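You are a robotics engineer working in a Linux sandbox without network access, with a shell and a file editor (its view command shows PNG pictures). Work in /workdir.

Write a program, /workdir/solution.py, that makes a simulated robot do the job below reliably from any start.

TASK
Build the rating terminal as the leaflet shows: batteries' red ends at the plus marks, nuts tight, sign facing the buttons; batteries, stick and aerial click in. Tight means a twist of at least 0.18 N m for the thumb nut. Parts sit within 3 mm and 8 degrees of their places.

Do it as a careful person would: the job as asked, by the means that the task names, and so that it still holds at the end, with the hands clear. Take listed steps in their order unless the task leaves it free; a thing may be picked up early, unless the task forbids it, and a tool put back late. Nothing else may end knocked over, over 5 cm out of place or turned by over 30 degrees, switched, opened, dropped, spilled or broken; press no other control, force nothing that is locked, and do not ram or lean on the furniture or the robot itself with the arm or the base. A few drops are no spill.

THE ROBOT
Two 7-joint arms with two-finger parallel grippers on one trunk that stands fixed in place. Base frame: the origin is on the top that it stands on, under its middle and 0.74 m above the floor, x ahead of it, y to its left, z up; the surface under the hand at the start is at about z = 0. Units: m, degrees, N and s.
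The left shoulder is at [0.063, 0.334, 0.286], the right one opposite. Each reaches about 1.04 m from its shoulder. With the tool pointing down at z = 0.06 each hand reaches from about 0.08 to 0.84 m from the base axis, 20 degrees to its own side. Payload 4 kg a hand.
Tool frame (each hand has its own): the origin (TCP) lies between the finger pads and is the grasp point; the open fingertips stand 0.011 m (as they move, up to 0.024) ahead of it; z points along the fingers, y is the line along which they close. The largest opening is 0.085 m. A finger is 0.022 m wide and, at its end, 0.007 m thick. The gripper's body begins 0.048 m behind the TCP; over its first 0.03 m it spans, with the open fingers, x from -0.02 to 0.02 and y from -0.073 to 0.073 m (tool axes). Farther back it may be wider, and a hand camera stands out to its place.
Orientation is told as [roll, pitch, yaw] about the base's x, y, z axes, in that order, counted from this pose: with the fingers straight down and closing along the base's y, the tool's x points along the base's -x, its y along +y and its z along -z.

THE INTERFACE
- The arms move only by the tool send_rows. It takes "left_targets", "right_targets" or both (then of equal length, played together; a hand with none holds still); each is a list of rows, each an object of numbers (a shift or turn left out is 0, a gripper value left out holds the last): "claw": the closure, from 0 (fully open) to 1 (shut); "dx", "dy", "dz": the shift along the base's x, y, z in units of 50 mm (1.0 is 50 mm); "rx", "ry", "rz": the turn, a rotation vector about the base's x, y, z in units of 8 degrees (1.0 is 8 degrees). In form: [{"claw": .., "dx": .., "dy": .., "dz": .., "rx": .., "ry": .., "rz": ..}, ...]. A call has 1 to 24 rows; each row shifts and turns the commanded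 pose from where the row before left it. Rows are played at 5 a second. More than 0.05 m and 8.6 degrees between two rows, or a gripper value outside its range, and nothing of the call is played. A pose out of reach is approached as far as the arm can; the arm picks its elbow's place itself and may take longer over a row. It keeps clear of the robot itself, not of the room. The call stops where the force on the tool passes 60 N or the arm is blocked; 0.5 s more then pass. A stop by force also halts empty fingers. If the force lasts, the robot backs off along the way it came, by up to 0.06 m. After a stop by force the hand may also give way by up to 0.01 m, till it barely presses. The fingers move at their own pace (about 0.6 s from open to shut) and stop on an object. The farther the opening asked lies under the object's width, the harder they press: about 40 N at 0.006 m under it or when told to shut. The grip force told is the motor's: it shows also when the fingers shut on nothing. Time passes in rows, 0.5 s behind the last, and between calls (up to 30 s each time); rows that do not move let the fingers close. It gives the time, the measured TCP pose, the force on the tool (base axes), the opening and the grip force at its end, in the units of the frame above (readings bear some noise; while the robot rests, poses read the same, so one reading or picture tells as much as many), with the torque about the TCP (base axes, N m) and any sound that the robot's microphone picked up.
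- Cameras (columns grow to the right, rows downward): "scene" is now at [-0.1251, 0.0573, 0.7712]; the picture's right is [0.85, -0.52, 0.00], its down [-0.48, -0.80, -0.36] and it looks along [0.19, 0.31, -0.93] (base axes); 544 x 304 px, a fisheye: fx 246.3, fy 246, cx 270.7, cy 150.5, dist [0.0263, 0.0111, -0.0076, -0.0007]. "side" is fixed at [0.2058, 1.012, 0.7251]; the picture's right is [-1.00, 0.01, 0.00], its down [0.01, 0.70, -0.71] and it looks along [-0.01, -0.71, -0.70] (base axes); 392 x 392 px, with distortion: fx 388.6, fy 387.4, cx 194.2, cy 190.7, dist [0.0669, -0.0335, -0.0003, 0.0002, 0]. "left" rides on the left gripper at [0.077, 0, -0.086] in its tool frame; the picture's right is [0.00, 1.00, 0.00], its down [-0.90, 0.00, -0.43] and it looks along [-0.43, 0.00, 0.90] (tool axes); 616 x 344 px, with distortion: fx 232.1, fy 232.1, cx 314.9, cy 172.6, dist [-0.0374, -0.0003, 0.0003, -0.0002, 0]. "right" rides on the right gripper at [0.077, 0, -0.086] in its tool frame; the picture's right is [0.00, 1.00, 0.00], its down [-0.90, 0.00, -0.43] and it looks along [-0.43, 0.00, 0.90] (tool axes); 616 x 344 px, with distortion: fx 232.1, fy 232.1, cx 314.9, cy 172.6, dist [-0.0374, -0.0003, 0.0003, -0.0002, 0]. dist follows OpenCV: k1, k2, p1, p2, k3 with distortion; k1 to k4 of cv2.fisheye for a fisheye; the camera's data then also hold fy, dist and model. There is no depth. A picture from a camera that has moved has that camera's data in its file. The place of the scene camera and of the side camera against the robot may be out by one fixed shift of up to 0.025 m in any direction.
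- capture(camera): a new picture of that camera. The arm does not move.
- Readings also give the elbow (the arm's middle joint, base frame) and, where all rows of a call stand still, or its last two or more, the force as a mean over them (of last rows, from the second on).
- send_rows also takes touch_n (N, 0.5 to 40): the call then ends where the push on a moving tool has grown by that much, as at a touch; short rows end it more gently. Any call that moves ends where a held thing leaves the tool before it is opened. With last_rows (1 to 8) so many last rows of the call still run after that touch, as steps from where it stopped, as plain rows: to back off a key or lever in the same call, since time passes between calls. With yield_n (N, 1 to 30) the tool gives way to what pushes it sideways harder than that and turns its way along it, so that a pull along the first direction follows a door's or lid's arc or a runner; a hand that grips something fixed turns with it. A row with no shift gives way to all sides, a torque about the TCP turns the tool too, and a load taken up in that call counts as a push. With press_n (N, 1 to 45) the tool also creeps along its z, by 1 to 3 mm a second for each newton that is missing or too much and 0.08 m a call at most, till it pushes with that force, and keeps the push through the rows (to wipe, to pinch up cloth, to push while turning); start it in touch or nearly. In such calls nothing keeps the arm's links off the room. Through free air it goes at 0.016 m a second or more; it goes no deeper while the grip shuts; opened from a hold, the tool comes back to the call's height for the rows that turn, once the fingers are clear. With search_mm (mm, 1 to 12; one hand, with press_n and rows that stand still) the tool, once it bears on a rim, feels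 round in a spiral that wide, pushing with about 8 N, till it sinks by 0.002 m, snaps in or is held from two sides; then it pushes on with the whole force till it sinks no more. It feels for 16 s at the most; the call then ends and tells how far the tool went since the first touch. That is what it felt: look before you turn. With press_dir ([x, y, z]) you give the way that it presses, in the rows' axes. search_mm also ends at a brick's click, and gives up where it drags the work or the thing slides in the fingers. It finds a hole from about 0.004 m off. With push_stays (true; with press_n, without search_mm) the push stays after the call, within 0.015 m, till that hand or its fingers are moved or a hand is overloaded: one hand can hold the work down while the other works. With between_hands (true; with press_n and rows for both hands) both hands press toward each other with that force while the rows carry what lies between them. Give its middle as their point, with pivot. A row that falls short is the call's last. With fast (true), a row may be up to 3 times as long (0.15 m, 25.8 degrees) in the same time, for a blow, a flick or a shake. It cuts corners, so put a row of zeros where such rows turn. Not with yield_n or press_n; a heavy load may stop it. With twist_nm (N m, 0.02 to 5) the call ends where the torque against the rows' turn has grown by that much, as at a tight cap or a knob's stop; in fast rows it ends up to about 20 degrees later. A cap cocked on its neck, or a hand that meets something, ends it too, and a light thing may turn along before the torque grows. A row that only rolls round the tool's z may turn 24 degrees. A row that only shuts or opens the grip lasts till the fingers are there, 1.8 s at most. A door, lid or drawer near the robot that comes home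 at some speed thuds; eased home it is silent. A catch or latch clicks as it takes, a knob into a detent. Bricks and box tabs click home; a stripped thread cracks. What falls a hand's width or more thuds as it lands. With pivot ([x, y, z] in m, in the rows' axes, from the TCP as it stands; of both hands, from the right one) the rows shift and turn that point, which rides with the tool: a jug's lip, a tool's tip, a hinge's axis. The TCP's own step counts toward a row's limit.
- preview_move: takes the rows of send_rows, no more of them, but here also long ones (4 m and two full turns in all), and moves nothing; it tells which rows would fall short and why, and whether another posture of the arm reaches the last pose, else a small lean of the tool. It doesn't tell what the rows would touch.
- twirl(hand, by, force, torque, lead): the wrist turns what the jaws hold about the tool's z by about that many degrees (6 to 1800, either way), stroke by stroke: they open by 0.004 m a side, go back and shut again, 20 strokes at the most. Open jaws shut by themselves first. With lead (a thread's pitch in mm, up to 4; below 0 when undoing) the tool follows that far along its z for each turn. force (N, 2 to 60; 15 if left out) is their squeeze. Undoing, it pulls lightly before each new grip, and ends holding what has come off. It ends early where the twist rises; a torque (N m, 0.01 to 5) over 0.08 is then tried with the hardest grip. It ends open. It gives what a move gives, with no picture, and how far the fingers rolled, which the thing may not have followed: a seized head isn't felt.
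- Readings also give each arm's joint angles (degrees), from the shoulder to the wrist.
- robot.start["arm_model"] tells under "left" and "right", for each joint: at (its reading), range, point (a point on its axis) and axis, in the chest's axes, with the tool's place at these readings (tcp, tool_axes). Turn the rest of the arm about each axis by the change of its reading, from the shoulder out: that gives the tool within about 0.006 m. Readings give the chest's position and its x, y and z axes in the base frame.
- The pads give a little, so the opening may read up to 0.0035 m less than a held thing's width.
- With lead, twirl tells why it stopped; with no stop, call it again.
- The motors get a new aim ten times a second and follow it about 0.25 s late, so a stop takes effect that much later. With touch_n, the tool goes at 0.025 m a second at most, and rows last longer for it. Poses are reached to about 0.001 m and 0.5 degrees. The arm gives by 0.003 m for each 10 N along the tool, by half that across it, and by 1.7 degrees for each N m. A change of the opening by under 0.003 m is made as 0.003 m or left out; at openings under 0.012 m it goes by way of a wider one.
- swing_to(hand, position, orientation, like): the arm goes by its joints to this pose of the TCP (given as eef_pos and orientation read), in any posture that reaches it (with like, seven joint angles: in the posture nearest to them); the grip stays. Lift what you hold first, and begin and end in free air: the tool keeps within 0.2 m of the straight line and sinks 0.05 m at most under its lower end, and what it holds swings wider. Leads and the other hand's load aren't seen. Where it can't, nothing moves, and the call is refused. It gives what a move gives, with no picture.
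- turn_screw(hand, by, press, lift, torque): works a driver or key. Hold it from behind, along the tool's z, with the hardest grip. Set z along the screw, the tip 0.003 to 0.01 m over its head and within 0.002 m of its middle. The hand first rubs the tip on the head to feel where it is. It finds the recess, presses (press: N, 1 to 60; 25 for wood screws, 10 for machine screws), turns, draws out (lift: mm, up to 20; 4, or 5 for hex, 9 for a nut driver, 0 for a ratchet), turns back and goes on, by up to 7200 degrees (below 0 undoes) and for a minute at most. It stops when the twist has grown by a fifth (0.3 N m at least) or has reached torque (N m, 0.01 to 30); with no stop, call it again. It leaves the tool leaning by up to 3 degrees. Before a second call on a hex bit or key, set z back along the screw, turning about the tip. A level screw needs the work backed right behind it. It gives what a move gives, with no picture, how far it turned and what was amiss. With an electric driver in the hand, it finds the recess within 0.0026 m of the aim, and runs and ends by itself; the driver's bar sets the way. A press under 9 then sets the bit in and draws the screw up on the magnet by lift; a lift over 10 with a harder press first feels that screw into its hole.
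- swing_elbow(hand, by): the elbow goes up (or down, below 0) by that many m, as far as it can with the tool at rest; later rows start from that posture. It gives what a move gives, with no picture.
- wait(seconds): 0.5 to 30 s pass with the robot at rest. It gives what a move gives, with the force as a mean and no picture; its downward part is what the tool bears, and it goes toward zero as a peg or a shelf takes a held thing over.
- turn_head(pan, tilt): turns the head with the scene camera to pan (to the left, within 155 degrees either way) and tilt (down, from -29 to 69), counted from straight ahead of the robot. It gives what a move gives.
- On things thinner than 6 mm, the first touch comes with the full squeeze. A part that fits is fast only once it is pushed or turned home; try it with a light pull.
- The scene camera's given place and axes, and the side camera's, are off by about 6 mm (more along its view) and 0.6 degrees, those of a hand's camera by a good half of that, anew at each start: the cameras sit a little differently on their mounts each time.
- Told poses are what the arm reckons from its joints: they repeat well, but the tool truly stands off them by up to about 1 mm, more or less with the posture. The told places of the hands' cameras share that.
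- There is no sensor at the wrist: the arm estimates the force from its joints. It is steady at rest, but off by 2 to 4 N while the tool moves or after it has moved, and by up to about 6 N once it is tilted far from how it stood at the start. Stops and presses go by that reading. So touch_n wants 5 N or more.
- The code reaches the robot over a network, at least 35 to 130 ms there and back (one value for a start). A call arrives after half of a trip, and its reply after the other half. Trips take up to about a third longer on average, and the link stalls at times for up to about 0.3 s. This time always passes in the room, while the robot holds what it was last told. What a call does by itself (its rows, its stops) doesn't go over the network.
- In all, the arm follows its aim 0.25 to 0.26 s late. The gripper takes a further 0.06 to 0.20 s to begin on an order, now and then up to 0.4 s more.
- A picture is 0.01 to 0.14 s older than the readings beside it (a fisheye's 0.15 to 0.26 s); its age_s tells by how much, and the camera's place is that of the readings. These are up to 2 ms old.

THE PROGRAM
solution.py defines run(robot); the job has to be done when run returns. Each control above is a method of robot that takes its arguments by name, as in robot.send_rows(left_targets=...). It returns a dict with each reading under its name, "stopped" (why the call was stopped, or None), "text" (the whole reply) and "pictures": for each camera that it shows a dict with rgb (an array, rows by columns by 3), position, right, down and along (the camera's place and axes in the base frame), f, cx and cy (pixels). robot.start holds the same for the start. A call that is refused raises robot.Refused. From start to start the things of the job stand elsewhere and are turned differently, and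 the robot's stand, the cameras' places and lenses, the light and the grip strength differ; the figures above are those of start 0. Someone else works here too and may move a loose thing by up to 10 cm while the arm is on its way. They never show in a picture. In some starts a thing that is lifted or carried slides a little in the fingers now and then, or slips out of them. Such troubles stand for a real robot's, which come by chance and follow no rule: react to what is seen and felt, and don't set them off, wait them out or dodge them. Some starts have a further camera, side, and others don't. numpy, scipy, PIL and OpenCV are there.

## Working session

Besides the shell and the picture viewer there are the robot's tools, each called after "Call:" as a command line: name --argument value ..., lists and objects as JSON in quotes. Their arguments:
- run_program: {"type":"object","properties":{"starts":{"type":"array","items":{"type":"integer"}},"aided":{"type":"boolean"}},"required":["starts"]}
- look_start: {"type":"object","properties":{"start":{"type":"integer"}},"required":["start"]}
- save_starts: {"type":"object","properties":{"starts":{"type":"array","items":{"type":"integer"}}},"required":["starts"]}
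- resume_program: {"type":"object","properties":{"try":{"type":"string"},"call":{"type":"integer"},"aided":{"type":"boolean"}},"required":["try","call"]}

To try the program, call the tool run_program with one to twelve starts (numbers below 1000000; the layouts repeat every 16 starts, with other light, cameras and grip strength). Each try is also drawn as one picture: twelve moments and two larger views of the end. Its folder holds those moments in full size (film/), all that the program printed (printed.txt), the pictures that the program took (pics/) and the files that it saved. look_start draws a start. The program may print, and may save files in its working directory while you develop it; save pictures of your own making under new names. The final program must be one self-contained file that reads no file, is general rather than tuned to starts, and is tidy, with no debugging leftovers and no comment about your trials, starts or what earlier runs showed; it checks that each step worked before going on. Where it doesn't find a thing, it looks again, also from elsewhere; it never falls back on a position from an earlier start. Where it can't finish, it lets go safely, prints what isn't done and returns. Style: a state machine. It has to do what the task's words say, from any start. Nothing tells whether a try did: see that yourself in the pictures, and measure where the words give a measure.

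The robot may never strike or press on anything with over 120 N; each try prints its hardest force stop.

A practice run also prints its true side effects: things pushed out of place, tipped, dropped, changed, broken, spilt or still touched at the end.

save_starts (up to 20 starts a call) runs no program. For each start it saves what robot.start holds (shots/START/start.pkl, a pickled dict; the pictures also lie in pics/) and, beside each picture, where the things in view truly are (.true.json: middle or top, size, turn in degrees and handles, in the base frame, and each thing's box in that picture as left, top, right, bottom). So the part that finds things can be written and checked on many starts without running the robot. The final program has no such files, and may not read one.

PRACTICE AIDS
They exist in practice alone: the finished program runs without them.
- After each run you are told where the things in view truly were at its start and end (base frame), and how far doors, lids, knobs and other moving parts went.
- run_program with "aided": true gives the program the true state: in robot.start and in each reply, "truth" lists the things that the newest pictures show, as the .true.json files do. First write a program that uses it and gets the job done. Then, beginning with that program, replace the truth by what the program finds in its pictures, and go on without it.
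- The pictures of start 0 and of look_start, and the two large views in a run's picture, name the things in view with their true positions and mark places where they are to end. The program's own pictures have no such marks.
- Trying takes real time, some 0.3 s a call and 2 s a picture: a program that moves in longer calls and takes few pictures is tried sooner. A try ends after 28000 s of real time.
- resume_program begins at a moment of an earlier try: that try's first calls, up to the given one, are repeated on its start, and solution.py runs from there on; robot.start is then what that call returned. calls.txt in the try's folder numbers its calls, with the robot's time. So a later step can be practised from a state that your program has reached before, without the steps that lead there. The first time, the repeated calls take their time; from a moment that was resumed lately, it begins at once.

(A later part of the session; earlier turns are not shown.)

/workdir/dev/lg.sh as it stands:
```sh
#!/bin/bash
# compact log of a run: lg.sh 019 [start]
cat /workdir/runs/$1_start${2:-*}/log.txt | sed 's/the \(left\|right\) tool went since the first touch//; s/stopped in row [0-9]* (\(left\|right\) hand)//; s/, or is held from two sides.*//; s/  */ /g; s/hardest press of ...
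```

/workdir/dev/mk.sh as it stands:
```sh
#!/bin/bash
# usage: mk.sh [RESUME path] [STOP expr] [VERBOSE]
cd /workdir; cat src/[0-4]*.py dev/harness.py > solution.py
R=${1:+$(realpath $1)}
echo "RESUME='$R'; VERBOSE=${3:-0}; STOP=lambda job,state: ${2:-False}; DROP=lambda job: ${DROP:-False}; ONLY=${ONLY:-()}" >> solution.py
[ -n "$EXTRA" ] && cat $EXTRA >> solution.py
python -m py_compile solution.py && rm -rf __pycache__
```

Call:
run_program --starts '[19,20,21,58]' --aided true

```text
start 19: the program ran to its end; ended at 1112 s after 729 calls; force stops 0; side effects: none; picture: runs/041_start19/film.png
truly, at the start (base frame, m): terminal case middle [0.242, 0.405, 0.022], turned -100.0 degrees; switch board middle [0.396, 0.703, 0.02], turned -89.0 degrees; face plate middle [0.209, 0.749, 0.025], turned -172.0 degrees; one-star button middle [0.215, 0.025, 0.02], turned -90.0 degrees; two-star button middle [0.107, 0.253, 0.015], turned 16.0 degrees; three-star button middle [0.088, -0.053, 0.015], turned -139.0 degrees; four-star button middle [0.215, 0.125, 0.02], turned -90.0 degrees; five-star button middle [0.025, 0.151, 0.015], turned 33.0 degrees; counter sign middle [0.38, 0.075, 0.05], turned -90.0 degrees; battery middle [0.412, 0.267, 0.007], turned -108.0 degrees; battery middle [0.368, 0.337, 0.007], turned -83.0 degrees; battery middle [0.452, 0.032, 0.007], turned -25.0 degrees; thumb nut middle [0.323, 0.12, 0.019], turned -90.0 degrees; thumb nut middle [0.326, -0.021, 0.019], turned -106.0 degrees; memory stick middle [0.37, 0.165, 0.025], turned -90.0 degrees; aerial middle [0.37, -0.015, 0.052], turned -90.0 degrees
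truly, at the end (base frame, m): terminal case middle [0.242, 0.405, 0.022], turned -100.0 degrees; switch board middle [0.396, 0.703, 0.02], turned -89.0 degrees; face plate middle [0.243, 0.405, 0.04], turned -100.0 degrees; one-star button middle [0.215, 0.025, 0.02], turned -90.0 degrees; two-star button middle [0.107, 0.253, 0.015], turned 16.0 degrees; three-star button middle [0.088, -0.053, 0.015], turned -139.0 degrees; four-star button middle [0.215, 0.125, 0.02], turned -90.0 degrees; five-star button middle [0.025, 0.151, 0.015], turned 33.0 degrees; counter sign middle [0.29, 0.398, 0.074], turned -100.0 degrees; battery middle [0.412, 0.267, 0.007], turned -108.0 degrees; battery middle [0.398, 0.349, 0.007], turned -87.0 degrees; battery middle [0.452, 0.032, 0.007], turned -25.0 degrees; thumb nut middle [0.323, 0.12, 0.019], turned -90.0 degrees; thumb nut middle [0.326, -0.021, 0.019], turned -106.0 degrees; memory stick middle [0.37, 0.165, 0.025], turned -90.0 degrees; aerial middle [0.37, -0.015, 0.052], turned -90.0 degrees
The terminal is built.
fitted 2 time 1112.1

start 20: the program ran to its end; ended at 1181 s after 801 calls; force stops 0; side effects: none; picture: runs/041_start20/film.png
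truly, at the start (base frame, m): terminal case middle [0.305, 0.256, 0.022], turned -91.0 degrees; switch board middle [0.361, 0.526, 0.02], turned -87.0 degrees; face plate middle [0.206, 0.604, 0.022], turned 115.0 degrees; one-star button middle [0.042, 0.072, 0.015], turned -179.0 degrees; two-star button middle [0.105, 0.058, 0.015], turned -18.0 degrees; three-star button middle [0.131, -0.147, 0.015], turned 149.0 degrees; four-star button middle [0.215, 0.025, 0.02], turned -90.0 degrees; five-star button middle [0.215, -0.025, 0.02], turned -90.0 degrees; counter sign middle [0.38, -0.025, 0.05], turned -90.0 degrees; battery middle [0.129, 0.229, 0.007], turned 129.0 degrees; battery middle [0.321, -0.211, 0.007], turned 94.0 degrees; battery middle [0.275, 0.052, 0.019], turned 173.0 degrees; thumb nut middle [0.334, 0.05, 0.019], turned 5.0 degrees; thumb nut middle [0.333, -0.108, 0.019], turned 16.0 degrees; memory stick middle [0.37, 0.065, 0.025], turned -90.0 degrees; aerial middle [0.37, -0.115, 0.052], turned -90.0 degrees
truly, at the end (base frame, m): terminal case middle [0.305, 0.256, 0.022], turned -91.0 degrees; switch board middle [0.361, 0.526, 0.02], turned -87.0 degrees; face plate middle [0.305, 0.255, 0.04], turned -90.0 degrees; one-star button middle [0.042, 0.072, 0.015], turned -179.0 degrees; two-star button middle [0.105, 0.058, 0.015], turned -18.0 degrees; three-star button middle [0.131, -0.147, 0.015], turned 149.0 degrees; four-star button middle [0.215, 0.029, 0.02], turned -90.0 degrees; five-star button middle [0.215, -0.021, 0.02], turned -90.0 degrees; counter sign middle [0.35, 0.254, 0.074], turned -90.0 degrees; battery middle [0.129, 0.229, 0.007], turned 129.0 degrees; battery middle [0.321, -0.211, 0.007], turned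 94.0 degrees; battery middle [0.275, 0.054, 0.019], turned 173.0 degrees; thumb nut middle [0.334, 0.055, 0.019], turned 5.0 degrees; thumb nut middle [0.334, -0.103, 0.019], turned 17.0 degrees; memory stick middle [0.37, 0.069, 0.025], turned -89.0 degrees; aerial middle [0.371, -0.111, 0.052], turned -90.0 degrees
The terminal is built.
fitted 2 time 1181.2

start 21: the program ran to its end; ended at 913 s after 601 calls; force stops 0; side effects: none; picture: runs/041_start21/film.png
truly, at the start (base frame, m): terminal case middle [0.32, 0.218, 0.022], turned 73.0 degrees; switch board middle [0.348, 0.581, 0.02], turned -76.0 degrees; face plate middle [0.224, 0.551, 0.024], turned -76.0 degrees; one-star button middle [0.215, -0.125, 0.02], turned -90.0 degrees; two-star button middle [0.121, 0.106, 0.015], turned 30.0 degrees; three-star button middle [0.287, -0.288, 0.015], turned -73.0 degrees; four-star button middle [0.173, -0.033, 0.015], turned 96.0 degrees; five-star button middle [0.126, -0.088, 0.015], turned 70.0 degrees; counter sign middle [0.38, -0.075, 0.05], turned -90.0 degrees; battery middle [0.123, -0.212, 0.007], turned 158.0 degrees; battery middle [0.302, 0.021, 0.019], turned 41.0 degrees; battery middle [0.455, -0.143, 0.007], turned 129.0 degrees; thumb nut middle [0.346, -0.056, 0.019], turned 29.0 degrees; thumb nut middle [0.291, -0.222, 0.007], turned -170.0 degrees; memory stick middle [0.37, 0.015, 0.025], turned -90.0 degrees; aerial middle [0.37, -0.165, 0.052], turned -90.0 degrees
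truly, at the end (base frame, m): terminal case middle [0.32, 0.218, 0.022], turned 73.0 degrees; switch board middle [0.348, 0.581, 0.02], turned -76.0 degrees; face plate middle [0.32, 0.218, 0.04], turned 73.0 degrees; one-star button middle [0.215, -0.125, 0.02], turned -90.0 degrees; two-star button middle [0.121, 0.106, 0.015], turned 30.0 degrees; three-star button middle [0.287, -0.288, 0.015], turned -73.0 degrees; four-star button middle [0.173, -0.033, 0.015], turned 96.0 degrees; five-star button middle [0.126, -0.088, 0.015], turned 70.0 degrees; counter sign middle [0.275, 0.231, 0.074], turned 73.0 degrees; battery middle [0.123, -0.212, 0.007], turned 158.0 degrees; battery middle [0.343, -0.041, 0.019], turned 37.0 degrees; battery middle [0.455, -0.143, 0.007], turned 129.0 degrees; thumb nut middle [0.349, -0.061, 0.019], turned 26.0 degrees; thumb nut middle [0.291, -0.222, 0.007], turned -170.0 degrees; memory stick middle [0.37, 0.015, 0.025], turned -90.0 degrees; aerial middle [0.37, -0.165, 0.052], turned -90.0 degrees
The terminal is built.
fitted 2 time 913.0

start 58: the program ran to its end; ended at 1332 s after 816 calls; force stops 0; side effects: none; picture: runs/041_start58/film.png
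truly, at the start (base frame, m): terminal case middle [0.227, 0.257, 0.022], turned 92.0 degrees; switch board middle [0.391, 0.559, 0.02], turned -91.0 degrees; face plate middle [0.201, 0.577, 0.024], turned -4.0 degrees; one-star button middle [0.084, -0.132, 0.015], turned -138.0 degrees; two-star button middle [0.153, 0.065, 0.02], turned -87.0 degrees; three-star button middle [0.096, -0.22, 0.015], turned -17.0 degrees; four-star button middle [0.155, 0.015, 0.02], turned -87.0 degrees; five-star button middle [0.158, -0.035, 0.02], turned -87.0 degrees; counter sign middle [0.323, -0.026, 0.05], turned -87.0 degrees; battery middle [0.274, -0.252, 0.007], turned -175.0 degrees; battery middle [0.07, -0.045, 0.007], turned 81.0 degrees; battery middle [0.271, -0.143, 0.019], turned 45.0 degrees; thumb nut middle [0.261, 0.05, 0.019], turned 58.0 degrees; thumb nut middle [0.259, -0.045, 0.019], turned 63.0 degrees; memory stick middle [0.308, 0.063, 0.025], turned -87.0 degrees; aerial middle [0.318, -0.117, 0.052], turned -87.0 degrees
truly, at the end (base frame, m): terminal case middle [0.228, 0.265, 0.022], turned 94.0 degrees; switch board middle [0.391, 0.559, 0.02], turned -91.0 degrees; face plate middle [0.228, 0.266, 0.04], turned 94.0 degrees; one-star button middle [0.084, -0.132, 0.015], turned -138.0 degrees; two-star button middle [0.152, 0.064, 0.02], turned -87.0 degrees; three-star button middle [0.096, -0.22, 0.015], turned -17.0 degrees; four-star button middle [0.154, 0.014, 0.02], turned -87.0 degrees; five-star button middle [0.157, -0.036, 0.02], turned -87.0 degrees; counter sign middle [0.183, 0.263, 0.074], turned 94.0 degrees; battery middle [0.274, -0.252, 0.007], turned -175.0 degrees; battery middle [0.07, -0.045, 0.007], turned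 81.0 degrees; battery middle [0.27, -0.144, 0.019], turned 45.0 degrees; thumb nut middle [0.247, 0.043, 0.019], turned 41.0 degrees; thumb nut middle [0.263, -0.053, 0.019], turned 69.0 degrees; memory stick middle [0.307, 0.063, 0.025], turned -87.0 degrees; aerial middle [0.317, -0.117, 0.052], turned -87.0 degrees
The terminal is built.
fitted 2 time 1331.6
```

```bash
cd /workdir; for s in 19 20 21 58; do echo "=== $s"; W=150 dev/lg.sh 041 $s | grep -E "DROP|CYCLE|SETB|~ |move |draw_out|examine|leant|HP" ; done; grep -l leant runs/041*/*.txt
```

```text
=== 19
 move left seat cost 2.4 tilt 17,15 open 30,30 [ 0.29 29.65 27.03 22.97]
 move left seat cost 0.8 tilt 1,0 open 16,16 [ 0.27 28.33 -116.74 0. ]
 ** DROP sign [329.58 235.57 137.26]
 !! SETBACK forced drop
 move right STAGE [ 291.52 -182.75 12. ] cost 4.8 tilt 15,0 open 82,82 [ 0.34 18.11 -2.03 0. ]
 !! SETBACK the sign is not in the hand
 move left STAGE [426.75 391.52 12. ] cost 9.0 tilt 13,25 open 82,82 [ 0.35 30.8 31.99 55.11]
 ~ loose counter sign [ 1. -1. -10.] t 90 goal [426.75 391.52 12. ] 90 w 0.0708
 ~ up counter sign [ 1. -1. -10.] t 90 goal [426.75 391.52 12. ] 90 w 0.0828
 move right STAGE [303.52 237.25 35. ] cost 14.0 tilt 45,45 open 85,85 [ 0.55 48.01 -51.59 67.31]
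 !! SETBACK the right arm has no way there
 ~ loose counter sign [ 2. -0. -0.] t 90 goal [305.25 223.52 35. ] 90 w 0.0756
 ~ up counter sign [ 1. 1. -0.] t 90 goal [305.25 223.52 35. ] 90 w 0.0852
 move left seat cost 14.3 tilt 45,45 open 16,16 [ 0.4 67.7 -165.68 23.93]
 ** CYCLE ok sign tries 5 calls 187
 ** DROP sign [289.41 388.24 156.49]
 !! SETBACK forced drop
 move left STAGE [358.5 424. 12. ] cost 4.2 tilt 0,0 open 82,82 [ 0.35 20.29 -15.61 0. ]
 ~ loose counter sign [ -0. -0. -10.] t 90 goal [363.52 442.75 12. ] 90 w 0.0712
 ~ up counter sign [ -0. -0. -10.] t 90 goal [363.52 442.75 12. ] 90 w 0.0824
 move left STAGE [324. 230.5 35. ] cost 12.3 tilt 45,45 open 85,85 [ 0.5 75.56 3.73 5.16]
 !! SETBACK : the held thing left the tool
 move left STAGE [324. 230.5 35. ] cost 13.1 tilt 45,45 open 85,85 [ 0.5 75.56 3.73 5.16]
 ~ loose counter sign [ -0. -13. -32.] t 90 goal [324. 230.5 35. ] 90 w 0.0756
 ~ up counter sign [ -0. -13. -33.] t 90 goal [324. 230.5 35. ] 90 w 0.0852
 move left STAGE [440.48 442.75 12. ] cost 7.1 tilt 0,0 open 82,82 [ 0.38 24.06 14.13 0. ]
 ~ loose counter sign [ -0. -0. -10.] t 90 goal [440.48 442.75 12. ] 90 w 0.0712
 ~ up counter sign [ -0. -0. -10.] t 90 goal [440.48 442.75 12. ] 90 w 0.082
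 move left STAGE [262.5 232. 35. ] cost 16.2 tilt 45,45 open 85,85 [ 0.41 58.65 -10.93 28.92]
 ~ loose counter sign [-0. -0. -0.] t 90 goal [305.25 223.52 35. ] 90 w 0.0756
 ~ up counter sign [-0. -0. -0.] t 90 goal [305.25 223.52 35. ] 90 w 0.0852
 move left seat cost 13.8 tilt 45,45 open 16,16 [ 0.4 67.86 -165.62 23.87]
 ** CYCLE ok sign tries 6 calls 289
 ** DROP sign [288.34 391.63 150.54]
 !! SETBACK forced drop
 move left STAGE [389.25 456.48 12. ] cost 10.8 tilt 24,25 open 82,82 [ 0.35 30.75 32.02 55.25]
 ~ loose counter sign [ 1. -0. -10.] t 90 goal [377.25 468.48 12. ] 90 w 0.0708
 ~ up counter sign [ 1. -0. -10.] t 90 goal [377.25 468.48 12. ] 90 w 0.0828
 move left seat cost 15.1 tilt 45,45 open 82,82 [ 0.46 73.77 -6.9 9.98]
 ** CYCLE ok sign tries 2 calls 99
=== 20
 move left seat cost 0.2 tilt 5,0 open 30,30 [ 0.31 21.26 -76.41 0. ]
 move right seat cost 0.0 tilt 1,0 open 16,16 [ 0.67 72.79 25.79 0. ]
 ** DROP sign [373.65 50.68 129.03]
 !! SETBACK forced drop
 move right STAGE [ 483.52 -182.75 12. ] cost 4.7 tilt 9,0 open 85,85 [ 0.49 37.14 -80. 0. ]
 ~ loose counter sign [ 1. -1. -10.] t 90 goal [432. 230.5 12. ] 90 w 0.0756
 ~ up counter sign [ 1. -1. -10.] t 90 goal [432. 230.5 12. ] 90 w 0.0852
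 move right STAGE [432. 317.5 35. ] cost 11.5 tilt 45,45 open 85,85 [ 0.63 55.58 66.76 56.77]
 ~ loose counter sign [ 2. -0. -0.] t 90 goal [432. 317.5 35. ] 90 w 0.076
 ~ up counter sign [ 2. -0. -0.] t 90 goal [432. 317.5 35. ] 90 w 0.0848
 move left seat cost 12.2 tilt 45,45 open 16,16 [ 0.34 54.8 18.29 49.3 ]
 ** CYCLE ok sign tries 3 calls 150
 ** DROP sign [374.7 -16.9 154.69]
 !! SETBACK forced drop
 move right STAGE [ 548.48 -145.25 12. ] cost 11.5 tilt 2,0 open 82,82 [ 0.51 39.85 9.61 0. ]
 ~ loose counter sign [ -0. 1. -10.] t 90 goal [ 548.48 -145.25 12. ] 90 w 0.0716
 ~ up counter sign [ -0. 1. -10.] t 90 goal [ 548.48 -145.25 12. ] 90 w 0.0824
 move right STAGE [135.52 285.25 35. ] cost 15.9 tilt 45,45 open 85,85 [ 0.49 36.71 -43.05 88.99]
 ~ loose counter sign [-1. -0. -0.] t 90 goal [ 471.52 -170.75 35. ] 90 w 0.076
 ~ up counter sign [-1. -0. -0.] t 90 goal [ 471.52 -170.75 35. ] 90 w 0.0848
 move right STAGE [180. 341.5 35. ] cost 3.7 tilt 0,0 open 16,16 [ 0.63 58.24 11.01 0. ]
 ~ loose counter sign [ 2. -1. 1.] t 91 goal [180. 341.5 35. ] 90 w 0.004
 ~ up counter sign [ 2. -0. -0.] t 90 goal [180. 341.5 35. ] 90 w 0.016
 move left seat cost 12.8 tilt 45,45 open 16,16 [ 0.34 54.97 -161.64 48.97]
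 ** CYCLE ok sign tries 4 calls 191
 ** DROP sign [338.47 238.98 156.75]
 !! SETBACK forced drop
 move right STAGE [ 483.52 -182.75 12. ] cost 3.4 tilt 13,0 open 82,82 [ 0.49 37.41 9.99 0. ]
 !! SETBACK : the held thing left the tool
 move right STAGE [ 553.5 -164. 35. ] cost 10.6 tilt 45,45 open 85,85 [ 0.46 53.18 -30.79 60.83]
 ~ loose counter sign [-0. -0. -0.] t 90 goal [ 541.5 -128. 35. ] 90 w 0.076
 ~ up counter sign [-0. -0. -0.] t 90 goal [ 541.5 -128. 35. ] 90 w 0.0848
 move right STAGE [180. 341.5 35. ] cost 3.2 tilt 0,0 open 16,16 [ 0.67 69.17 10.44 0. ]
 !! SETBACK the right arm has no way there
 ~ loose counter sign [ 2. -0. -0.] t 90 goal [180. 266.5 35. ] 90 w 0.004
 ~ up counter sign [ 2. -0. -0.] t 90 goal [180. 266.5 35. ] 90 w 0.016
 move left seat cost 15.8 tilt 45,45 open 16,16 [ 0.35 55.47 -162.5 46.72]
 ** CYCLE ok sign tries 5 calls 203
 !! SETBACK the sign is not in its place
 move left STAGE [432. 317.5 35. ] cost 11.0 tilt 40,45 open 16,16 [ 0.42 58.09 -156.87 47.28]
 ~ loose counter sign [1. 3. 4.] t 83 goal [432. 317.5 35. ] 90 w 0.004
 ~ up counter sign [ 1. 6. -0.] t 90 goal [432. 317.5 35. ] 90 w 0.016
 move left seat cost 12.2 tilt 45,45 open 16,16 [ 0.33 54.73 18.2 49.37]
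 ** CYCLE ok sign tries 7 calls 293
=== 21
 move left seat cost 1.0 tilt 15,15 open 30,30 [ 0.27 25.19 -32.72 33.16]
 move right seat cost 0.3 tilt 0,0 open 16,16 [ 0.62 63.67 3.96 0. ]
 ** DROP sign [313.63 70.91 136.95]
 !! SETBACK forced drop
 move right seat cost 22.0 tilt 28,45 open 82,82 [ 0.66 85.15 127.34 40.07]
 !! SETBACK the sign is not in the hand
 move right STAGE [584.48 -98.75 12. ] cost 5.3 tilt 4,0 open 85,85 [ 0.55 46.12 33.06 0. ]
 ~ loose counter sign [ 1. 1. -10.] t 90 goal [584.48 -98.75 12. ] 90 w 0.0755
 ~ up counter sign [ 1. 1. -10.] t 90 goal [584.48 -98.75 12. ] 90 w 0.0853
 move right seat cost 14.2 tilt 45,45 open 82,82 [ 0.66 85.15 127.34 40.07]
 ** CYCLE ok sign tries 3 calls 138
 ** DROP sign [359.8 45.1 129.02]
 !! SETBACK forced drop
 move right STAGE [576. -30.5 12. ] cost 4.4 tilt 0,0 open 85,85 [ 0.58 50.03 -26.92 0. ]
 ~ loose counter sign [ 1. 1. -10.] t 90 goal [576. -30.5 12. ] 90 w 0.076
 ~ up counter sign [ 1. 1. -10.] t 90 goal [576. -30.5 12. ] 90 w 0.0848
 move right seat cost 13.0 tilt 45,45 open 82,82 [ 0.66 85.33 -52.62 39.99]
 ** CYCLE ok sign tries 2 calls 103
 ** DROP sign [352.82 11.83 118.38]
 !! SETBACK forced drop
 move right STAGE [ 533.25 -112.48 12. ] cost 5.4 tilt 10,0 open 82,82 [ 0.57 48.79 31.94 0. ]
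 ~ loose counter sign [ -0. 1. -10.] t 90 goal [ 533.25 -112.48 12. ] 90 w 0.0707
 ~ up counter sign [ -0. 1. -10.] t 90 goal [ 533.25 -112.48 12. ] 90 w 0.0828
 move right STAGE [173.25 271.52 35. ] cost 13.8 tilt 45,45 open 85,85 [ 0.62 64.38 -57.11 51.54]
 ~ loose counter sign [ 32. -18. -33.] t 90 goal [173.25 271.52 35. ] 90 w 0.0755
 ~ up counter sign [ 32. -18. -33.] t 90 goal [173.25 271.52 35. ] 90 w 0.0853
 move right STAGE [584.48 -98.75 12. ] cost 5.2 tilt 0,0 open 85,85 [ 0.55 46.12 33.06 0. ]
 ~ loose counter sign [ 1. 2. -10.] t 90 goal [584.48 -98.75 12. ] 90 w 0.076
 ~ up counter sign [ 1. 2. -10.] t 90 goal [584.48 -98.75 12. ] 90 w 0.0848
 move right seat cost 16.0 tilt 45,45 open 82,82 [ 0.66 85.36 127.41 39.97]
 ** CYCLE ok sign tries 4 calls 203
=== 58
 move left seat cost 4.5 tilt 30,30 open 30,30 [ 0.27 37.08 -5.69 21.58]
 move right seat cost 0.3 tilt 0,0 open 16,16 [ 0.61 63.22 13.26 0. ]
 ** DROP sign [254.14 116.17 123.37]
 !! SETBACK forced drop
 move right STAGE [488.48 -97.25 35. ] cost 13.5 tilt 46,45 open 85,85 [ 0.51 64.94 -30.4 43.12]
 ~ loose counter sign [ 3. -3. -0.] t 90 goal [488.48 -97.25 35. ] 90 w 0.0756
 ~ up counter sign [ 4. -3. -0.] t 90 goal [488.48 -97.25 35. ] 90 w 0.0853
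 move left STAGE [409.5 328. 35. ] cost 4.3 tilt 0,0 open 16,16 [ 0.31 22.14 0.39 0. ]
 ~ loose counter sign [ 1. 1. -0.] t 90 goal [409.5 328. 35. ] 90 w 0.004
 ~ up counter sign [ 1. 1. -0.] t 90 goal [409.5 328. 35. ] 90 w 0.0159
 move left STAGE [456. -90.5 12. ] cost 19.0 tilt 45,45 open 85,85 [ 0.49 41.81 139.52 81.28]
 ~ loose counter sign [ 1. -0. -10.] t 90 goal [456. -90.5 12. ] 90 w 0.0756
 ~ up counter sign [ 1. -0. -10.] t 90 goal [456. -90.5 12. ] 90 w 0.0853
 move right seat cost 14.8 tilt 45,45 open 82,82 [ 0.69 95.23 128.37 36.69]
 ** CYCLE ok sign tries 4 calls 196
 ** DROP sign [267.16 124.13 126.51]
 !! SETBACK forced drop
 move left STAGE [360. 293.5 12. ] cost 19.5 tilt 20,45 open 82,82 [ 0.35 47.67 5.95 56.17]
 !! SETBACK the fingers did not take the sign squarely
 move right STAGE [ 435.52 -158.75 12. ] cost 8.0 tilt 25,0 open 76,82 [ 0.47 35.45 4.81 0. ]
 !! SETBACK the sign is not in the hand
 move right seat cost 11.0 tilt 23,45 open 82,82 [ 0.69 94.8 -51.46 36.72]
 !! SETBACK the fingers did not take the sign squarely
 move right seat cost 10.3 tilt 23,45 open 82,82 [ 0.69 94.8 128.54 36.72]
 !! SETBACK the fingers did not take the sign squarely
 move right seat cost 12.3 tilt 26,45 open 82,82 [ 0.69 94.8 128.54 36.72]
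 !! SETBACK the fingers did not take the sign squarely
 move right seat cost 12.2 tilt 22,45 open 82,82 [ 0.69 97.27 127.2 36.7 ]
 !! SETBACK the sign is not in the hand
 move right seat cost 18.2 tilt 42,45 open 82,82 [ 0.69 95.8 -51.69 36.58]
 !! SETBACK the sign is not in the hand
 move right STAGE [456. -90.5 12. ] cost 16.8 tilt 12,25 open 81,85 [ 0.57 69.8 -15.74 9.17]
 ~ loose counter sign [ 2. 1. -10.] t 90 goal [456. -90.5 12. ] 90 w 0.0756
 ~ up counter sign [ 2. 1. -10.] t 90 goal [456. -90.5 12. ] 90 w 0.0853
 move right seat cost 15.5 tilt 45,45 open 82,82 [ 0.69 95.8 128.31 36.58]
 ** CYCLE ok sign tries 9 calls 367
 ** DROP sign [203.56 237.14 123.28]
 !! SETBACK forced drop
 move right STAGE [ 449.25 -107.52 12. ] cost 4.1 tilt 0,0 open 82,82 [ 0.45 32.87 95.09 0. ]
 ~ loose counter sign [ 8. -13. -10.] t 90 goal [ 449.25 -107.52 12. ] 90 w 0.0708
 ~ up counter sign [ 8. -13. -10.] t 90 goal [ 449.25 -107.52 12. ] 90 w 0.0828
 move right seat cost 14.5 tilt 45,45 open 82,82 [ 0.71 99.54 -52.94 36.31]
 ** CYCLE ok sign tries 2 calls 92
```

```bash
cd /workdir; W=170 dev/lg.sh 041 20 | grep -v "swing\|twirl" | grep -n -A22 "CYCLE ok sign tries 5" | cut -c1-170
```

```text
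235: ** CYCLE ok sign tries 5 calls 203
236- fit#691 guide q=0.96 d [-0.7 -0.7 -0. ] [ 0. -0. 0.3]
237- fit#691 seat q=0.86 d [-0.3 1. -0.4] [-0.4 -0.2 0.1]
238- fit#700 guide q=0.89 d [-0.5 -0.1 -0.4] [-0. 0. 0.]
239- fit#700 seat q=0.99 d [-0.4 4.1 4.7] [-11.8 0.4 0. ]
240- !! SETBACK the sign is not in its place
241-[700 t=1035.9] recover 
242-[700 t=1035.9] approach sign 
243- cpu 17
244-[718 t=1069.1] pick [349.86 260.35 75.62] tip175 | counter sign [ 0.1 -1.4 4.4] t168 
245- move left STAGE [432. 317.5 35. ] cost 11.0 tilt 40,45 open 16,16 [ 0.42 58.09 -156.87 47.28]
246- #724 1085.0 l 1  z 108.8 F [0.7, -2.2, -1.3] w 0.004 27.6
247- fit#725 held q=0.79 d [ 0. -0.1 -0. ] [-0.1 0. 0.1]
248- fit#728 held q=0.69 d [-0. 0. 0.] [ 0.1 -0.1 0. ]
249-[732 t=1094.0] set_down 
250- fit#733 held q=0.79 d [-0. 0. 0.] [ 0.1 0. -0.1]
251- #735 1098.7 l 24 touch_n: 6 z 71.7 F [1.1, -3.8, 1.4] w 0.004 28.2 : TOUCH
252- #736 1099.6 l 2 press_n: 5 z 71.7 F [0.9, -3.8, 3.7] w 0.004 27.6
253- ~ loose counter sign [1. 3. 4.] t 83 goal [432. 317.5 35. ] 90 w 0.004
254- ~ up counter sign [ 1. 6. -0.] t 90 goal [432. 317.5 35. ] 90 w 0.016
255-[741 t=1103.0] approach sign 
256- cpu 5
257-[759 t=1125.2] pick [432.3 286.03 35. ] tip90 | counter sign [ 0.7 -0. -0. ] t90 
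```

```bash
cd /workdir; cat src/25_finding.py
```

```text
# --------------------------------------------------------------------------- finding things

CELL = 0.004
GRID = np.stack(np.meshgrid(np.arange(-0.06, 0.7, CELL), np.arange(-0.8, 1.12, CELL), [0.0], indexing="ij"), -1)[:, :, 0]


def lookup(image, pixels, outside):
    pixels = np.asarray(pixels, np.float32)
    return cv2.remap(image, pixels[..., 0], pixels[..., 1], cv2.INTER_LINEAR, borderValue=outside)


class Evidence:
    """What some views show beyond the bodies that are known already."""

    def __init__(self, views, known):
        self.views, self.known = views, known
        self.depths, self.expected, self.maps = [], [], {}
        for view in views:
            rows, columns = view.rgb.shape[:2]
            pixels = np.stack(np.meshgrid(np.arange(0.5, columns, 2), np.arange(0.5, rows, 2)), -1)
            bodies, rays = known + view.hiding, view.rays(pixels.reshape(-1, 2))
            depth, colour, owner = cast(bodies, view.eye, rays)
            height = np.where(owner < 0, 0, view.eye[2] + np.minimum(depth, 9) * rays[:, 2]).reshape(pixels.shape[:2])
            depth[np.isin(owner, unseen(bodies))] = 0
            depth = cv2.erode(depth.reshape(pixels.shape[:2]).astype(np.float32), np.ones((2, 2), np.uint8))
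            self.depths.append(cv2.resize(depth, (columns, rows), interpolation=cv2.INTER_NEAREST))
            self.expected.append(tones(colour.reshape(*pixels.shape[:2], 3).astype(np.float32)))
            self.expected[-1]["black"][np.hypot(*np.gradient(height)) > 0.3 * MM] = 1  # a side may be in deep shade

    def map(self, tone):
        """For each view: 1 where it has the tone unexpectedly, -1 where it lacks it, 0 where that tells nothing."""
        if tone not in self.maps:
            self.maps[tone] = []
            for view, expected in zip(self.views, self.expected):
                usual = cv2.resize(cv2.dilate(expected[tone], np.ones((3, 3), np.uint8)), view.rgb.shape[1::-1])
                printed = 0.7 * view.tones["white"] if tone in HUES else 0
                if tone == "blue":  # the sign's print blurs to all sorts of colours
                    printed = np.maximum(printed, 1.1 * cv2.dilate(view.tones[tone], np.ones((17, 17), np.uint8)) * view.tones["any"])
                self.maps[tone].append(np.minimum(2 * view.tones[tone] - 1 + printed, 1 - usual).astype(np.float32))
        return self.maps[tone]

    def ballots(self, points, tone):
        """For each view: whether it sees the points, and its vote (-1 to 1) for the tone there."""
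        for view, depth, image in zip(self.views, self.depths, self.map(tone)):
            pixels = view.project(points)
            seen = lookup(depth, pixels, 0) > 0.985 * lengths(points - view.eye) - 2 * MM
            yield seen, lookup(image, pixels, 0) * seen

    def votes(self, points, tone):
        """The sum of the views' votes for this tone at each point, and how many see the point."""
        seen, votes = zip(np.zeros((2, *points.shape[:-1])), *self.ballots(points, tone))
        return np.sum(votes, 0), np.sum(seen, 0)

    def plan(self, tone, z, where):
        """The votes for a tone over the table's grid at height z, within a mask."""
        rows, columns = (slice(hits.min(), hits.max() + 1) for hits in np.nonzero(where))
        total, count = self.votes(GRID[rows, columns] + z * EZ, tone)
        plan = np.zeros(where.shape, np.float32)
        plan[rows, columns] = total / (count + 0.5)
        return plan * where

    def backing(self, shape, poses):
        """For each pose of a small shape: how well (-1 to 1) the views show its paints, and by how many pixels."""
        total, whole = np.zeros((2, len(poses)))
        for tone, points, areas, shows in shape.tinted:
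            world = points @ poses[:, :3, :3].transpose(0, 2, 1) + poses[:, None, :3, 3]
            for view, (seen, votes) in zip(self.views, self.ballots(world, tone)):
                eyes = np.einsum("nij,ni->nj", poses[:, :3, :3], view.eye - poses[:, :3, 3])
                facing = np.maximum(eyes @ areas.T - (points * areas).sum(1), 0) * shows[(eyes @ BEARINGS.T).argmax(1)]
                pixels = facing * view.f[0] ** 2 / lengths(view.eye - world) ** 3
                total, whole = total + (pixels * votes).sum(1), whole + (pixels * seen).sum(1)
        return total / (whole + 20), total

    def cover(self, shape, T):
        """Like backing, for one pose but pixel by pixel."""
        total = whole = 0
        for index, view in enumerate(self.views):
            corners = view.project(carry(T, shape.corners))
            (u0, v0), (u1, v1) = np.clip([corners.min(0), corners.max(0) + 1], 0, view.rgb.shape[1::-1]).astype(int)
            u, v = (axis.ravel() for axis in np.meshgrid(np.arange(u0, u1), np.arange(v0, v1)))
            depth, colour, owner = cast([(shape, T)], view.eye, view.rays(np.c_[u, v]))
            seen = (owner == 0) & (self.depths[index][v, u] > 0.985 * depth - 2 * MM)
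            for tone, *_ in shape.tinted:
                painted = seen & (lengths(unit(colour) - unit(PAINTS[tone])) < 1e-3)
                total, whole = total + self.map(tone)[index][v, u] @ painted, whole + painted.sum()
        return total / (whole + 20), total

    def around(self, point, count=3):
        """The same, from the nearest views that have the point in plain sight."""
        sights = sorted((length(point - view.eye), index) for index, view in enumerate(self.views)
                        if lookup(self.depths[index], view.project(point[None, None]), 0) > 0 and view.inside(view.project(point), 12))
        part = copy.copy(self)
        part.views, part.depths, part.expected = ([items[index] for _, index in sights[:count]]
                                                  for items in (self.views, self.depths, self.expected))
        part.maps = {}
        return part


def table_ends(evidence):
    """How far along y the table's wood is seen to go, to the right and to the left."""
    total, count = evidence.votes(GRID[15:165:3], "any")
    bare = (total < 0).sum(0) > 0.15 * (count > 0).sum(0) + 1
    y = GRID[0, :, 1]
    return y[~bare & (y < -0.3)].max(initial=y[0]), y[~bare & (y > 0.65)].min(initial=y[-1])


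def rectangles(plan, size, count):
    """The likeliest level poses (x, y, yaw up to a half turn) of a rectangle of votes that has others around it."""
    reach = int(np.hypot(*size) / 2 / CELL) + 6
    offsets = np.stack(np.meshgrid(*[np.arange(-reach, reach + 1) * CELL] * 2, [0.0], indexing="ij"), -1)[:, :, 0]
    yaws, scores = np.arange(0, 180, 3.0), []
    for yaw in yaws:
        beyond = (np.abs(carry(turn(EZ, -yaw), offsets)[..., :2]) - np.divide(size, 2)).max(-1)
        inside, rim = ramp(-beyond, 0, CELL / 2), np.clip(-beyond / CELL, -1, 1) * (np.abs(beyond) < 4 * CELL)
        scores.append(cv2.filter2D(plan, -1, inside / inside.sum() / 2 + rim / np.abs(rim).sum(), borderType=cv2.BORDER_CONSTANT))
    scores = np.array(scores)
    for _ in range(count):
        k, i, j = np.unravel_index(scores.argmax(), scores.shape)
        if scores[k, i, j] > 0.35:
            yield level(*GRID[i, j], yaws[k])
        scores[np.abs(wrap(2 * (yaws - yaws[k]))) < 30, max(i - 5, 0):i + 6, max(j - 5, 0):j + 6] = 0


def find_leaflet(evidence, where):
    """The pose of the leaflet's stand, by the straight foot of its sheet."""
    plan = evidence.plan("any", 0, where & (GRID[..., 0] > 0.36))
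    plan = np.clip(2.5 * plan + 1.1, -1, 1) * (np.abs(plan) > 0.01)
    for spot in rectangles(plan, (0.43, 0.044), 1):
        return spot if spot[0, 1] > 0 else spot @ turn(EZ, 180)
    return None


def levels(bodies, spot):
    """The heights that something could rest on around a spot."""
    eye = np.r_[spot[:2], 1.0]
    points = np.concatenate([[spot], ring(spot, 0.012, 0.012)[0], ring(spot, 0.024, 0.024)[0]])
    rays = unit(points - eye)
    heights = np.round(1 + cast(bodies, eye, rays)[0] * rays[:, 2], 3)
    values, counts = np.unique(heights[heights < 0.06], return_counts=True)
    return values[np.argsort(-counts)[:2]] if len(values) else [0.0]


def resting(shape, attitude, spot, z):
    """The pose with this attitude that has the shape's brightest part over spot and its lowest point at z."""
    origin = np.r_[spot[:2], 0] - carry(attitude, shape.tinted[-1][1].mean(0))
    return moved(attitude, np.r_[origin[:2], z - carry(attitude, shape.corners)[:, 2].min()])


class Flat:
    """How a large flat thing is found: by its tone, at one of the heights, within a leeway.

    A thing whose pattern repeats along its length with some pitch is also tried one step to either side.
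    Small things that usually stand on it, given as contents with their poses, speak for a pose that has them in view.
    """

    def __init__(self, shape, tone, heights, leeway, pitch=0, contents=()):
        self.shape, self.tone, self.heights, self.leeway, self.contents = shape, tone, heights, leeway, contents
        self.steps = sorted({-pitch, 0, pitch})

    def refine(self, evidence, pose):
        views = evidence.around(carry(pose, self.shape.middle)).views or evidence.views[-2:]
        if any(view.mount is NOMINAL_MOUNT for view in views):  # the views do not agree while their camera's place is not known
            fits = [fit([view], self.shape, pose, evidence.known, slack((6, 6, 4), (0.5, 0.5, 3)), (12, 10, 8, 6, 5, 4, 3, 3, 2, 2, 1.5))
                    for view in views]
            fits = [(moved(T, (pose[2, 3] - T[2, 3]) * EZ), quality - 0.15) for T, quality in fits]
        else:
            fits = [fit(views, self.shape, pose @ shift(step, 0, 0), evidence.known, self.leeway, (8, 6, 5, 4, 3, 3, 2, 2, 1.5))
                    for step in self.steps]
        pose, quality = max(fits, key=lambda found: found[1])
        return pose, quality + sum(0.1 * max(evidence.backing(shape, [pose] @ home)[0][0], 0) for shape, home in self.contents)

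    def near(self, evidence, pose):
        """Its pose if it is about where it was, else None."""
        pose, quality = self.refine(evidence, pose)
        return pose if quality > 0.55 else None

    def find(self, evidence, where):
        """Its pose if it lies within the mask, else None."""
        best, pose = 0.4, None
        for spot in rectangles(evidence.plan(self.tone, self.heights[0] + 0.01, where), (self.shape.hi - self.shape.lo)[:2], 3):
            for z, flip in itertools.product(self.heights, (0, 180)):
                T, quality = self.refine(evidence, spot @ level(0, 0, z, flip))
                if quality > best:
                    best, pose = quality, T
            if best > 0.55:
                break
        return pose


Finding = collections.namedtuple("Finding", "score merit usual pose")


class Small:
    """How a small painted thing is found.

    rests are the ways it can lie: (axis, degrees about it, how usual that is, mm that it sinks into a hole).
    """

    def __init__(self, shape, rests):
        self.shape = shape
        self.ways = [(turn(EZ, yaw) @ turn(axis, degrees), usual, sum(sunk) * MM) for axis, degrees, usual, *sunk in rests
                     for yaw in ([0] if shape.round.all() and degrees % 180 == 0 else range(0, 360, 15))]

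    def traced(self, evidence, pose):
        """The pose shifted to where the views have its edges, and how well they match there."""
        shifts = np.array([(x, y, 0) for x in range(-6, 7) for y in range(-6, 7) if x * x + y * y < 40]) * 1.1 * MM
        matches = [Edges(view, self.shape, pose, evidence.known + view.hiding) for view in evidence.views]
        support = sum(edges.support(pose, shifts) for edges in matches) / (sum(edges.weights.sum() for edges in matches) + 10)
        return moved(pose, shifts[support.argmax()]), support.max()

    def guesses(self, evidence, spot):
        """The ways of lying near a spot that the views back best, by its paint or by its edges, and how usual they are."""
        ways = [(resting(self.shape, attitude, spot, z - sunk), usual) for z in levels(evidence.known, spot)
                for attitude, usual, sunk in self.ways if z >= sunk]
        poses, usual = (np.array(column) for column in zip(*ways))
        for step, share in ((6 * MM, 0.3), (4 * MM, 0.45), (2 * MM, 0.6)):
            tried = np.array([shift(x * step, y * step, 0) for x in (-1, 0, 1) for y in (-1, 0, 1)])[None] @ poses[:, None]
            scores = evidence.backing(self.shape, tried.reshape(-1, 4, 4))[1].reshape(len(poses), -1)
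            if scores.max() <= 0:
                return []
            keep = scores.max(1) > share * scores.max()
            poses, usual = tried[keep, scores.argmax(1)[keep]], usual[keep]
        painted = scores.max(1)[keep] * usual
        traced, supports = zip(*(self.traced(evidence, pose) for pose in poses))
        return ([(traced[k], usual[k]) for k in np.argsort(-usual * supports)[:8]]
                + [(poses[k], usual[k]) for k in {*np.argsort(-painted)[:3], np.lexsort((painted, usual))[-1]}])

    def credit(self, evidence, pose):
        """What else speaks for a pose, as a factor."""
        return 1

    def confirm(self, evidence, guesses):
        """The best of the guesses after refining them by their edges, and its merit (0 to 1)."""
        def judged(usual, T, quality):
            inner = carry(T, (self.shape.corners + self.shape.middle) / 2)
            if np.mean(np.min([shape.gap(carry(inverse(pose), inner)) for shape, pose in known], 0) < -1.5 * MM) > 0.35:
                return Finding(-np.inf, 0, usual, T)
            share, pixels = evidence.cover(self.shape, T)
            return Finding(usual * pixels * (0.5 + quality) * self.credit(evidence, T), (quality + share) / 2, usual, T)

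        views, known = evidence.views, evidence.known
        found = [judged(usual, *fit(views, self.shape, T, known, slack((4, 4, 0.8), (1.5, 1.5, 8)), (4, 3, 3, 2, 2, 1.5)))
                 for T, usual in guesses if views and evidence.backing(self.shape, T[None])[0][0] > -0.2]
        for _, _, usual, T in sorted(found, key=lambda finding: -finding.score)[:2]:
            found.append(judged(usual, *refit(views, self.shape, T, known, slack((2, 2, 0.5), (1, 1, 8)))))
            found.append(judged(0.88 * usual, *fit(views, self.shape, T, known, slack(4, 12), (5, 4, 4, 3, 3, 3, 2, 2, 1.5))))
        best = max(found, key=lambda finding: finding.score, default=Finding(0, 0, 0, None))
        return best.pose, best.merit

    def at(self, evidence, spot, *more):
        evidence = evidence.around(spot)
        return self.confirm(evidence, self.guesses(evidence, spot) + list(more))

    def near(self, evidence, pose):
        """Its pose if it is about where it was, else None."""
        pose, merit = self.at(evidence, carry(pose, self.shape.tinted[-1][1].mean(0)), (pose, 0.93))
        return pose if merit > 0.45 else None

    def spots(self, evidence, where):
        """The places within the mask that show its paint, the likeliest first."""
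        tone, points = self.shape.tinted[-1][:2]
        thinnest, middling, _ = np.sort(np.ptp(points, axis=0))
        size = int(np.clip(0.7 * min(middling, 3 * thinnest) / CELL, 2, 5))
        heights = (0.007, 0.02, 0.033, 0.046)
        plans = np.array([cv2.blur(plan - ~where, (size, size)) * (1 + cv2.GaussianBlur(plan.clip(0), (0, 0), 0.3 * middling / CELL))
                          for plan in (evidence.plan(tone, z, where) for z in heights)])
        for _ in range(6):
            k, i, j = np.unravel_index(plans.argmax(), plans.shape)
            if plans[k, i, j] > 0:
                yield GRID[i, j] + heights[k] * EZ
            plans[:, max(i - 4, 0):i + 5, max(j - 4, 0):j + 5] = -1

    def find(self, evidence, where):
        """Its pose if it lies within the mask, else None."""
        pose, best = None, 0.35
        for spot in self.spots(evidence, where):
            T, merit = self.at(evidence, spot)
            if merit > best:
                pose, best = T, merit
            if best > 0.6:
                break
        return pose


class Marked(Small):
    """How a flat block is found: of the four poses that have the same outline, the one that has its marks where they show.

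    marks(evidence, pose) tells how well they do so.
    """

    def __init__(self, shape, rests, marks):
        super().__init__(shape, rests)
        self.marks = marks

    def look_alikes(self, pose):
        middle = frame(None, self.shape.solids[-1].middle)
        return [pose] + [pose @ middle @ turn(axis, 180) @ inverse(middle) for axis in (EZ, EY, EX)]

    def credit(self, evidence, pose):
        return 1 + 0.1 * max(self.marks(evidence, T) for T in self.look_alikes(pose))

    def levelled(self, pose):
        """The pose put exactly flat on the table, if it is nearly so."""
        up = max((side * pose[:3, k] for side in SIDES for k in range(3)), key=lambda axis: axis[2])
        if angle(up, EZ) > 4 or carry(pose, self.shape.corners)[:, 2].min() > 2 * MM:
            return pose
        attitude = from_twist(np.r_[0, 0, 0, np.cross(up, EZ)]) @ frame(pose[:3, :3])
        return resting(self.shape, attitude, carry(pose, self.shape.solids[-1].middle), 0)

    def righted(self, evidence, pose):
        poses = self.look_alikes(pose)
        return poses[np.argmax([self.marks(evidence, T) - 0.1 * rank - 0.2 * (T[2, 2] < pose[2, 2] - 1)
                                for rank, T in enumerate(poses)])]

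    def confirm(self, evidence, guesses):
        pose, merit = super().confirm(evidence, guesses)
        return pose if pose is None else self.levelled(self.righted(evidence, pose)), merit

    def near(self, evidence, pose):
        found = super().near(evidence, pose)
        return found if found is None else self.righted(evidence, min(self.look_alikes(found), key=lambda T: apart(T, pose)[1]))


def sign_print(evidence, T):
    """How well (-2 to 2) the views show the sign's yellow stars and its white words on the blue; 0 if none shows its face."""
    total = 0
    for heights, palest_blue in ((range(58, 70, 2), -0.16), (range(29, 48, 3), -0.36)):
        points, votes = carry(T, np.array([[(x, -2.1, z) for x in range(-26, 27, 2)] for z in heights]) * MM), []
        for view, (seen, _) in zip(evidence.views, evidence.ballots(points, "blue")):
            if seen.mean() > 0.5 and seen.any(1).all() and unit(points.mean((0, 1)) - view.eye) @ T[:3, 1] > 0.25:
                red, _, blue = np.moveaxis(view.sample(view.project(points)), -1, 0)
                paleness = np.percentile(np.where(seen, (red - blue) / (blue + 10), -1), 80, axis=1).max()
                votes.append(np.clip(5 * (paleness - palest_blue), -1, 1))
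        total += sum(votes) / (len(votes) + 0.1)
    return total


def stick_plug(evidence, T):
    """How well the views show the plug of a stick that lies: by its outline, and by its colour on the bare table."""
    if abs(T[2, 2]) > 0.7:
        return -1.0 * (T[2, 3] < -3 * MM)
    total, count = evidence.votes(carry(T, np.array([[(x, 0, z) for x in (-3, 0, 3) for z in (2, 3.5, 5)]]) * MM), "any")
    tally = np.zeros(2)
    for view in evidence.views:
        edges = Edges(view, STICK, T, evidence.known + view.hiding)
        edges.weights, edges.crease = 1.0 * (edges.points[:, 2] < 8 * MM), np.ones_like(edges.crease)  # metal: any step counts
        edges.seek(T, 2)
        tally += edges.tally(T)
    return total.sum() / (count.sum() + 3) + (2 * tally[0] - tally[1]) / (tally[1] + 6)
```

```bash
cd /workdir; cp -r src /tmp/src_bak10; dev/mk.sh; tail -1 solution.py; df -h /workdir | tail -1; du -sh runs
```

```text
RESUME=''; VERBOSE=0; STOP=lambda job,state: False; DROP=lambda job: False; ONLY=()
/dev/vda        252G   10G   72G  13% /
5.3G	runs
```

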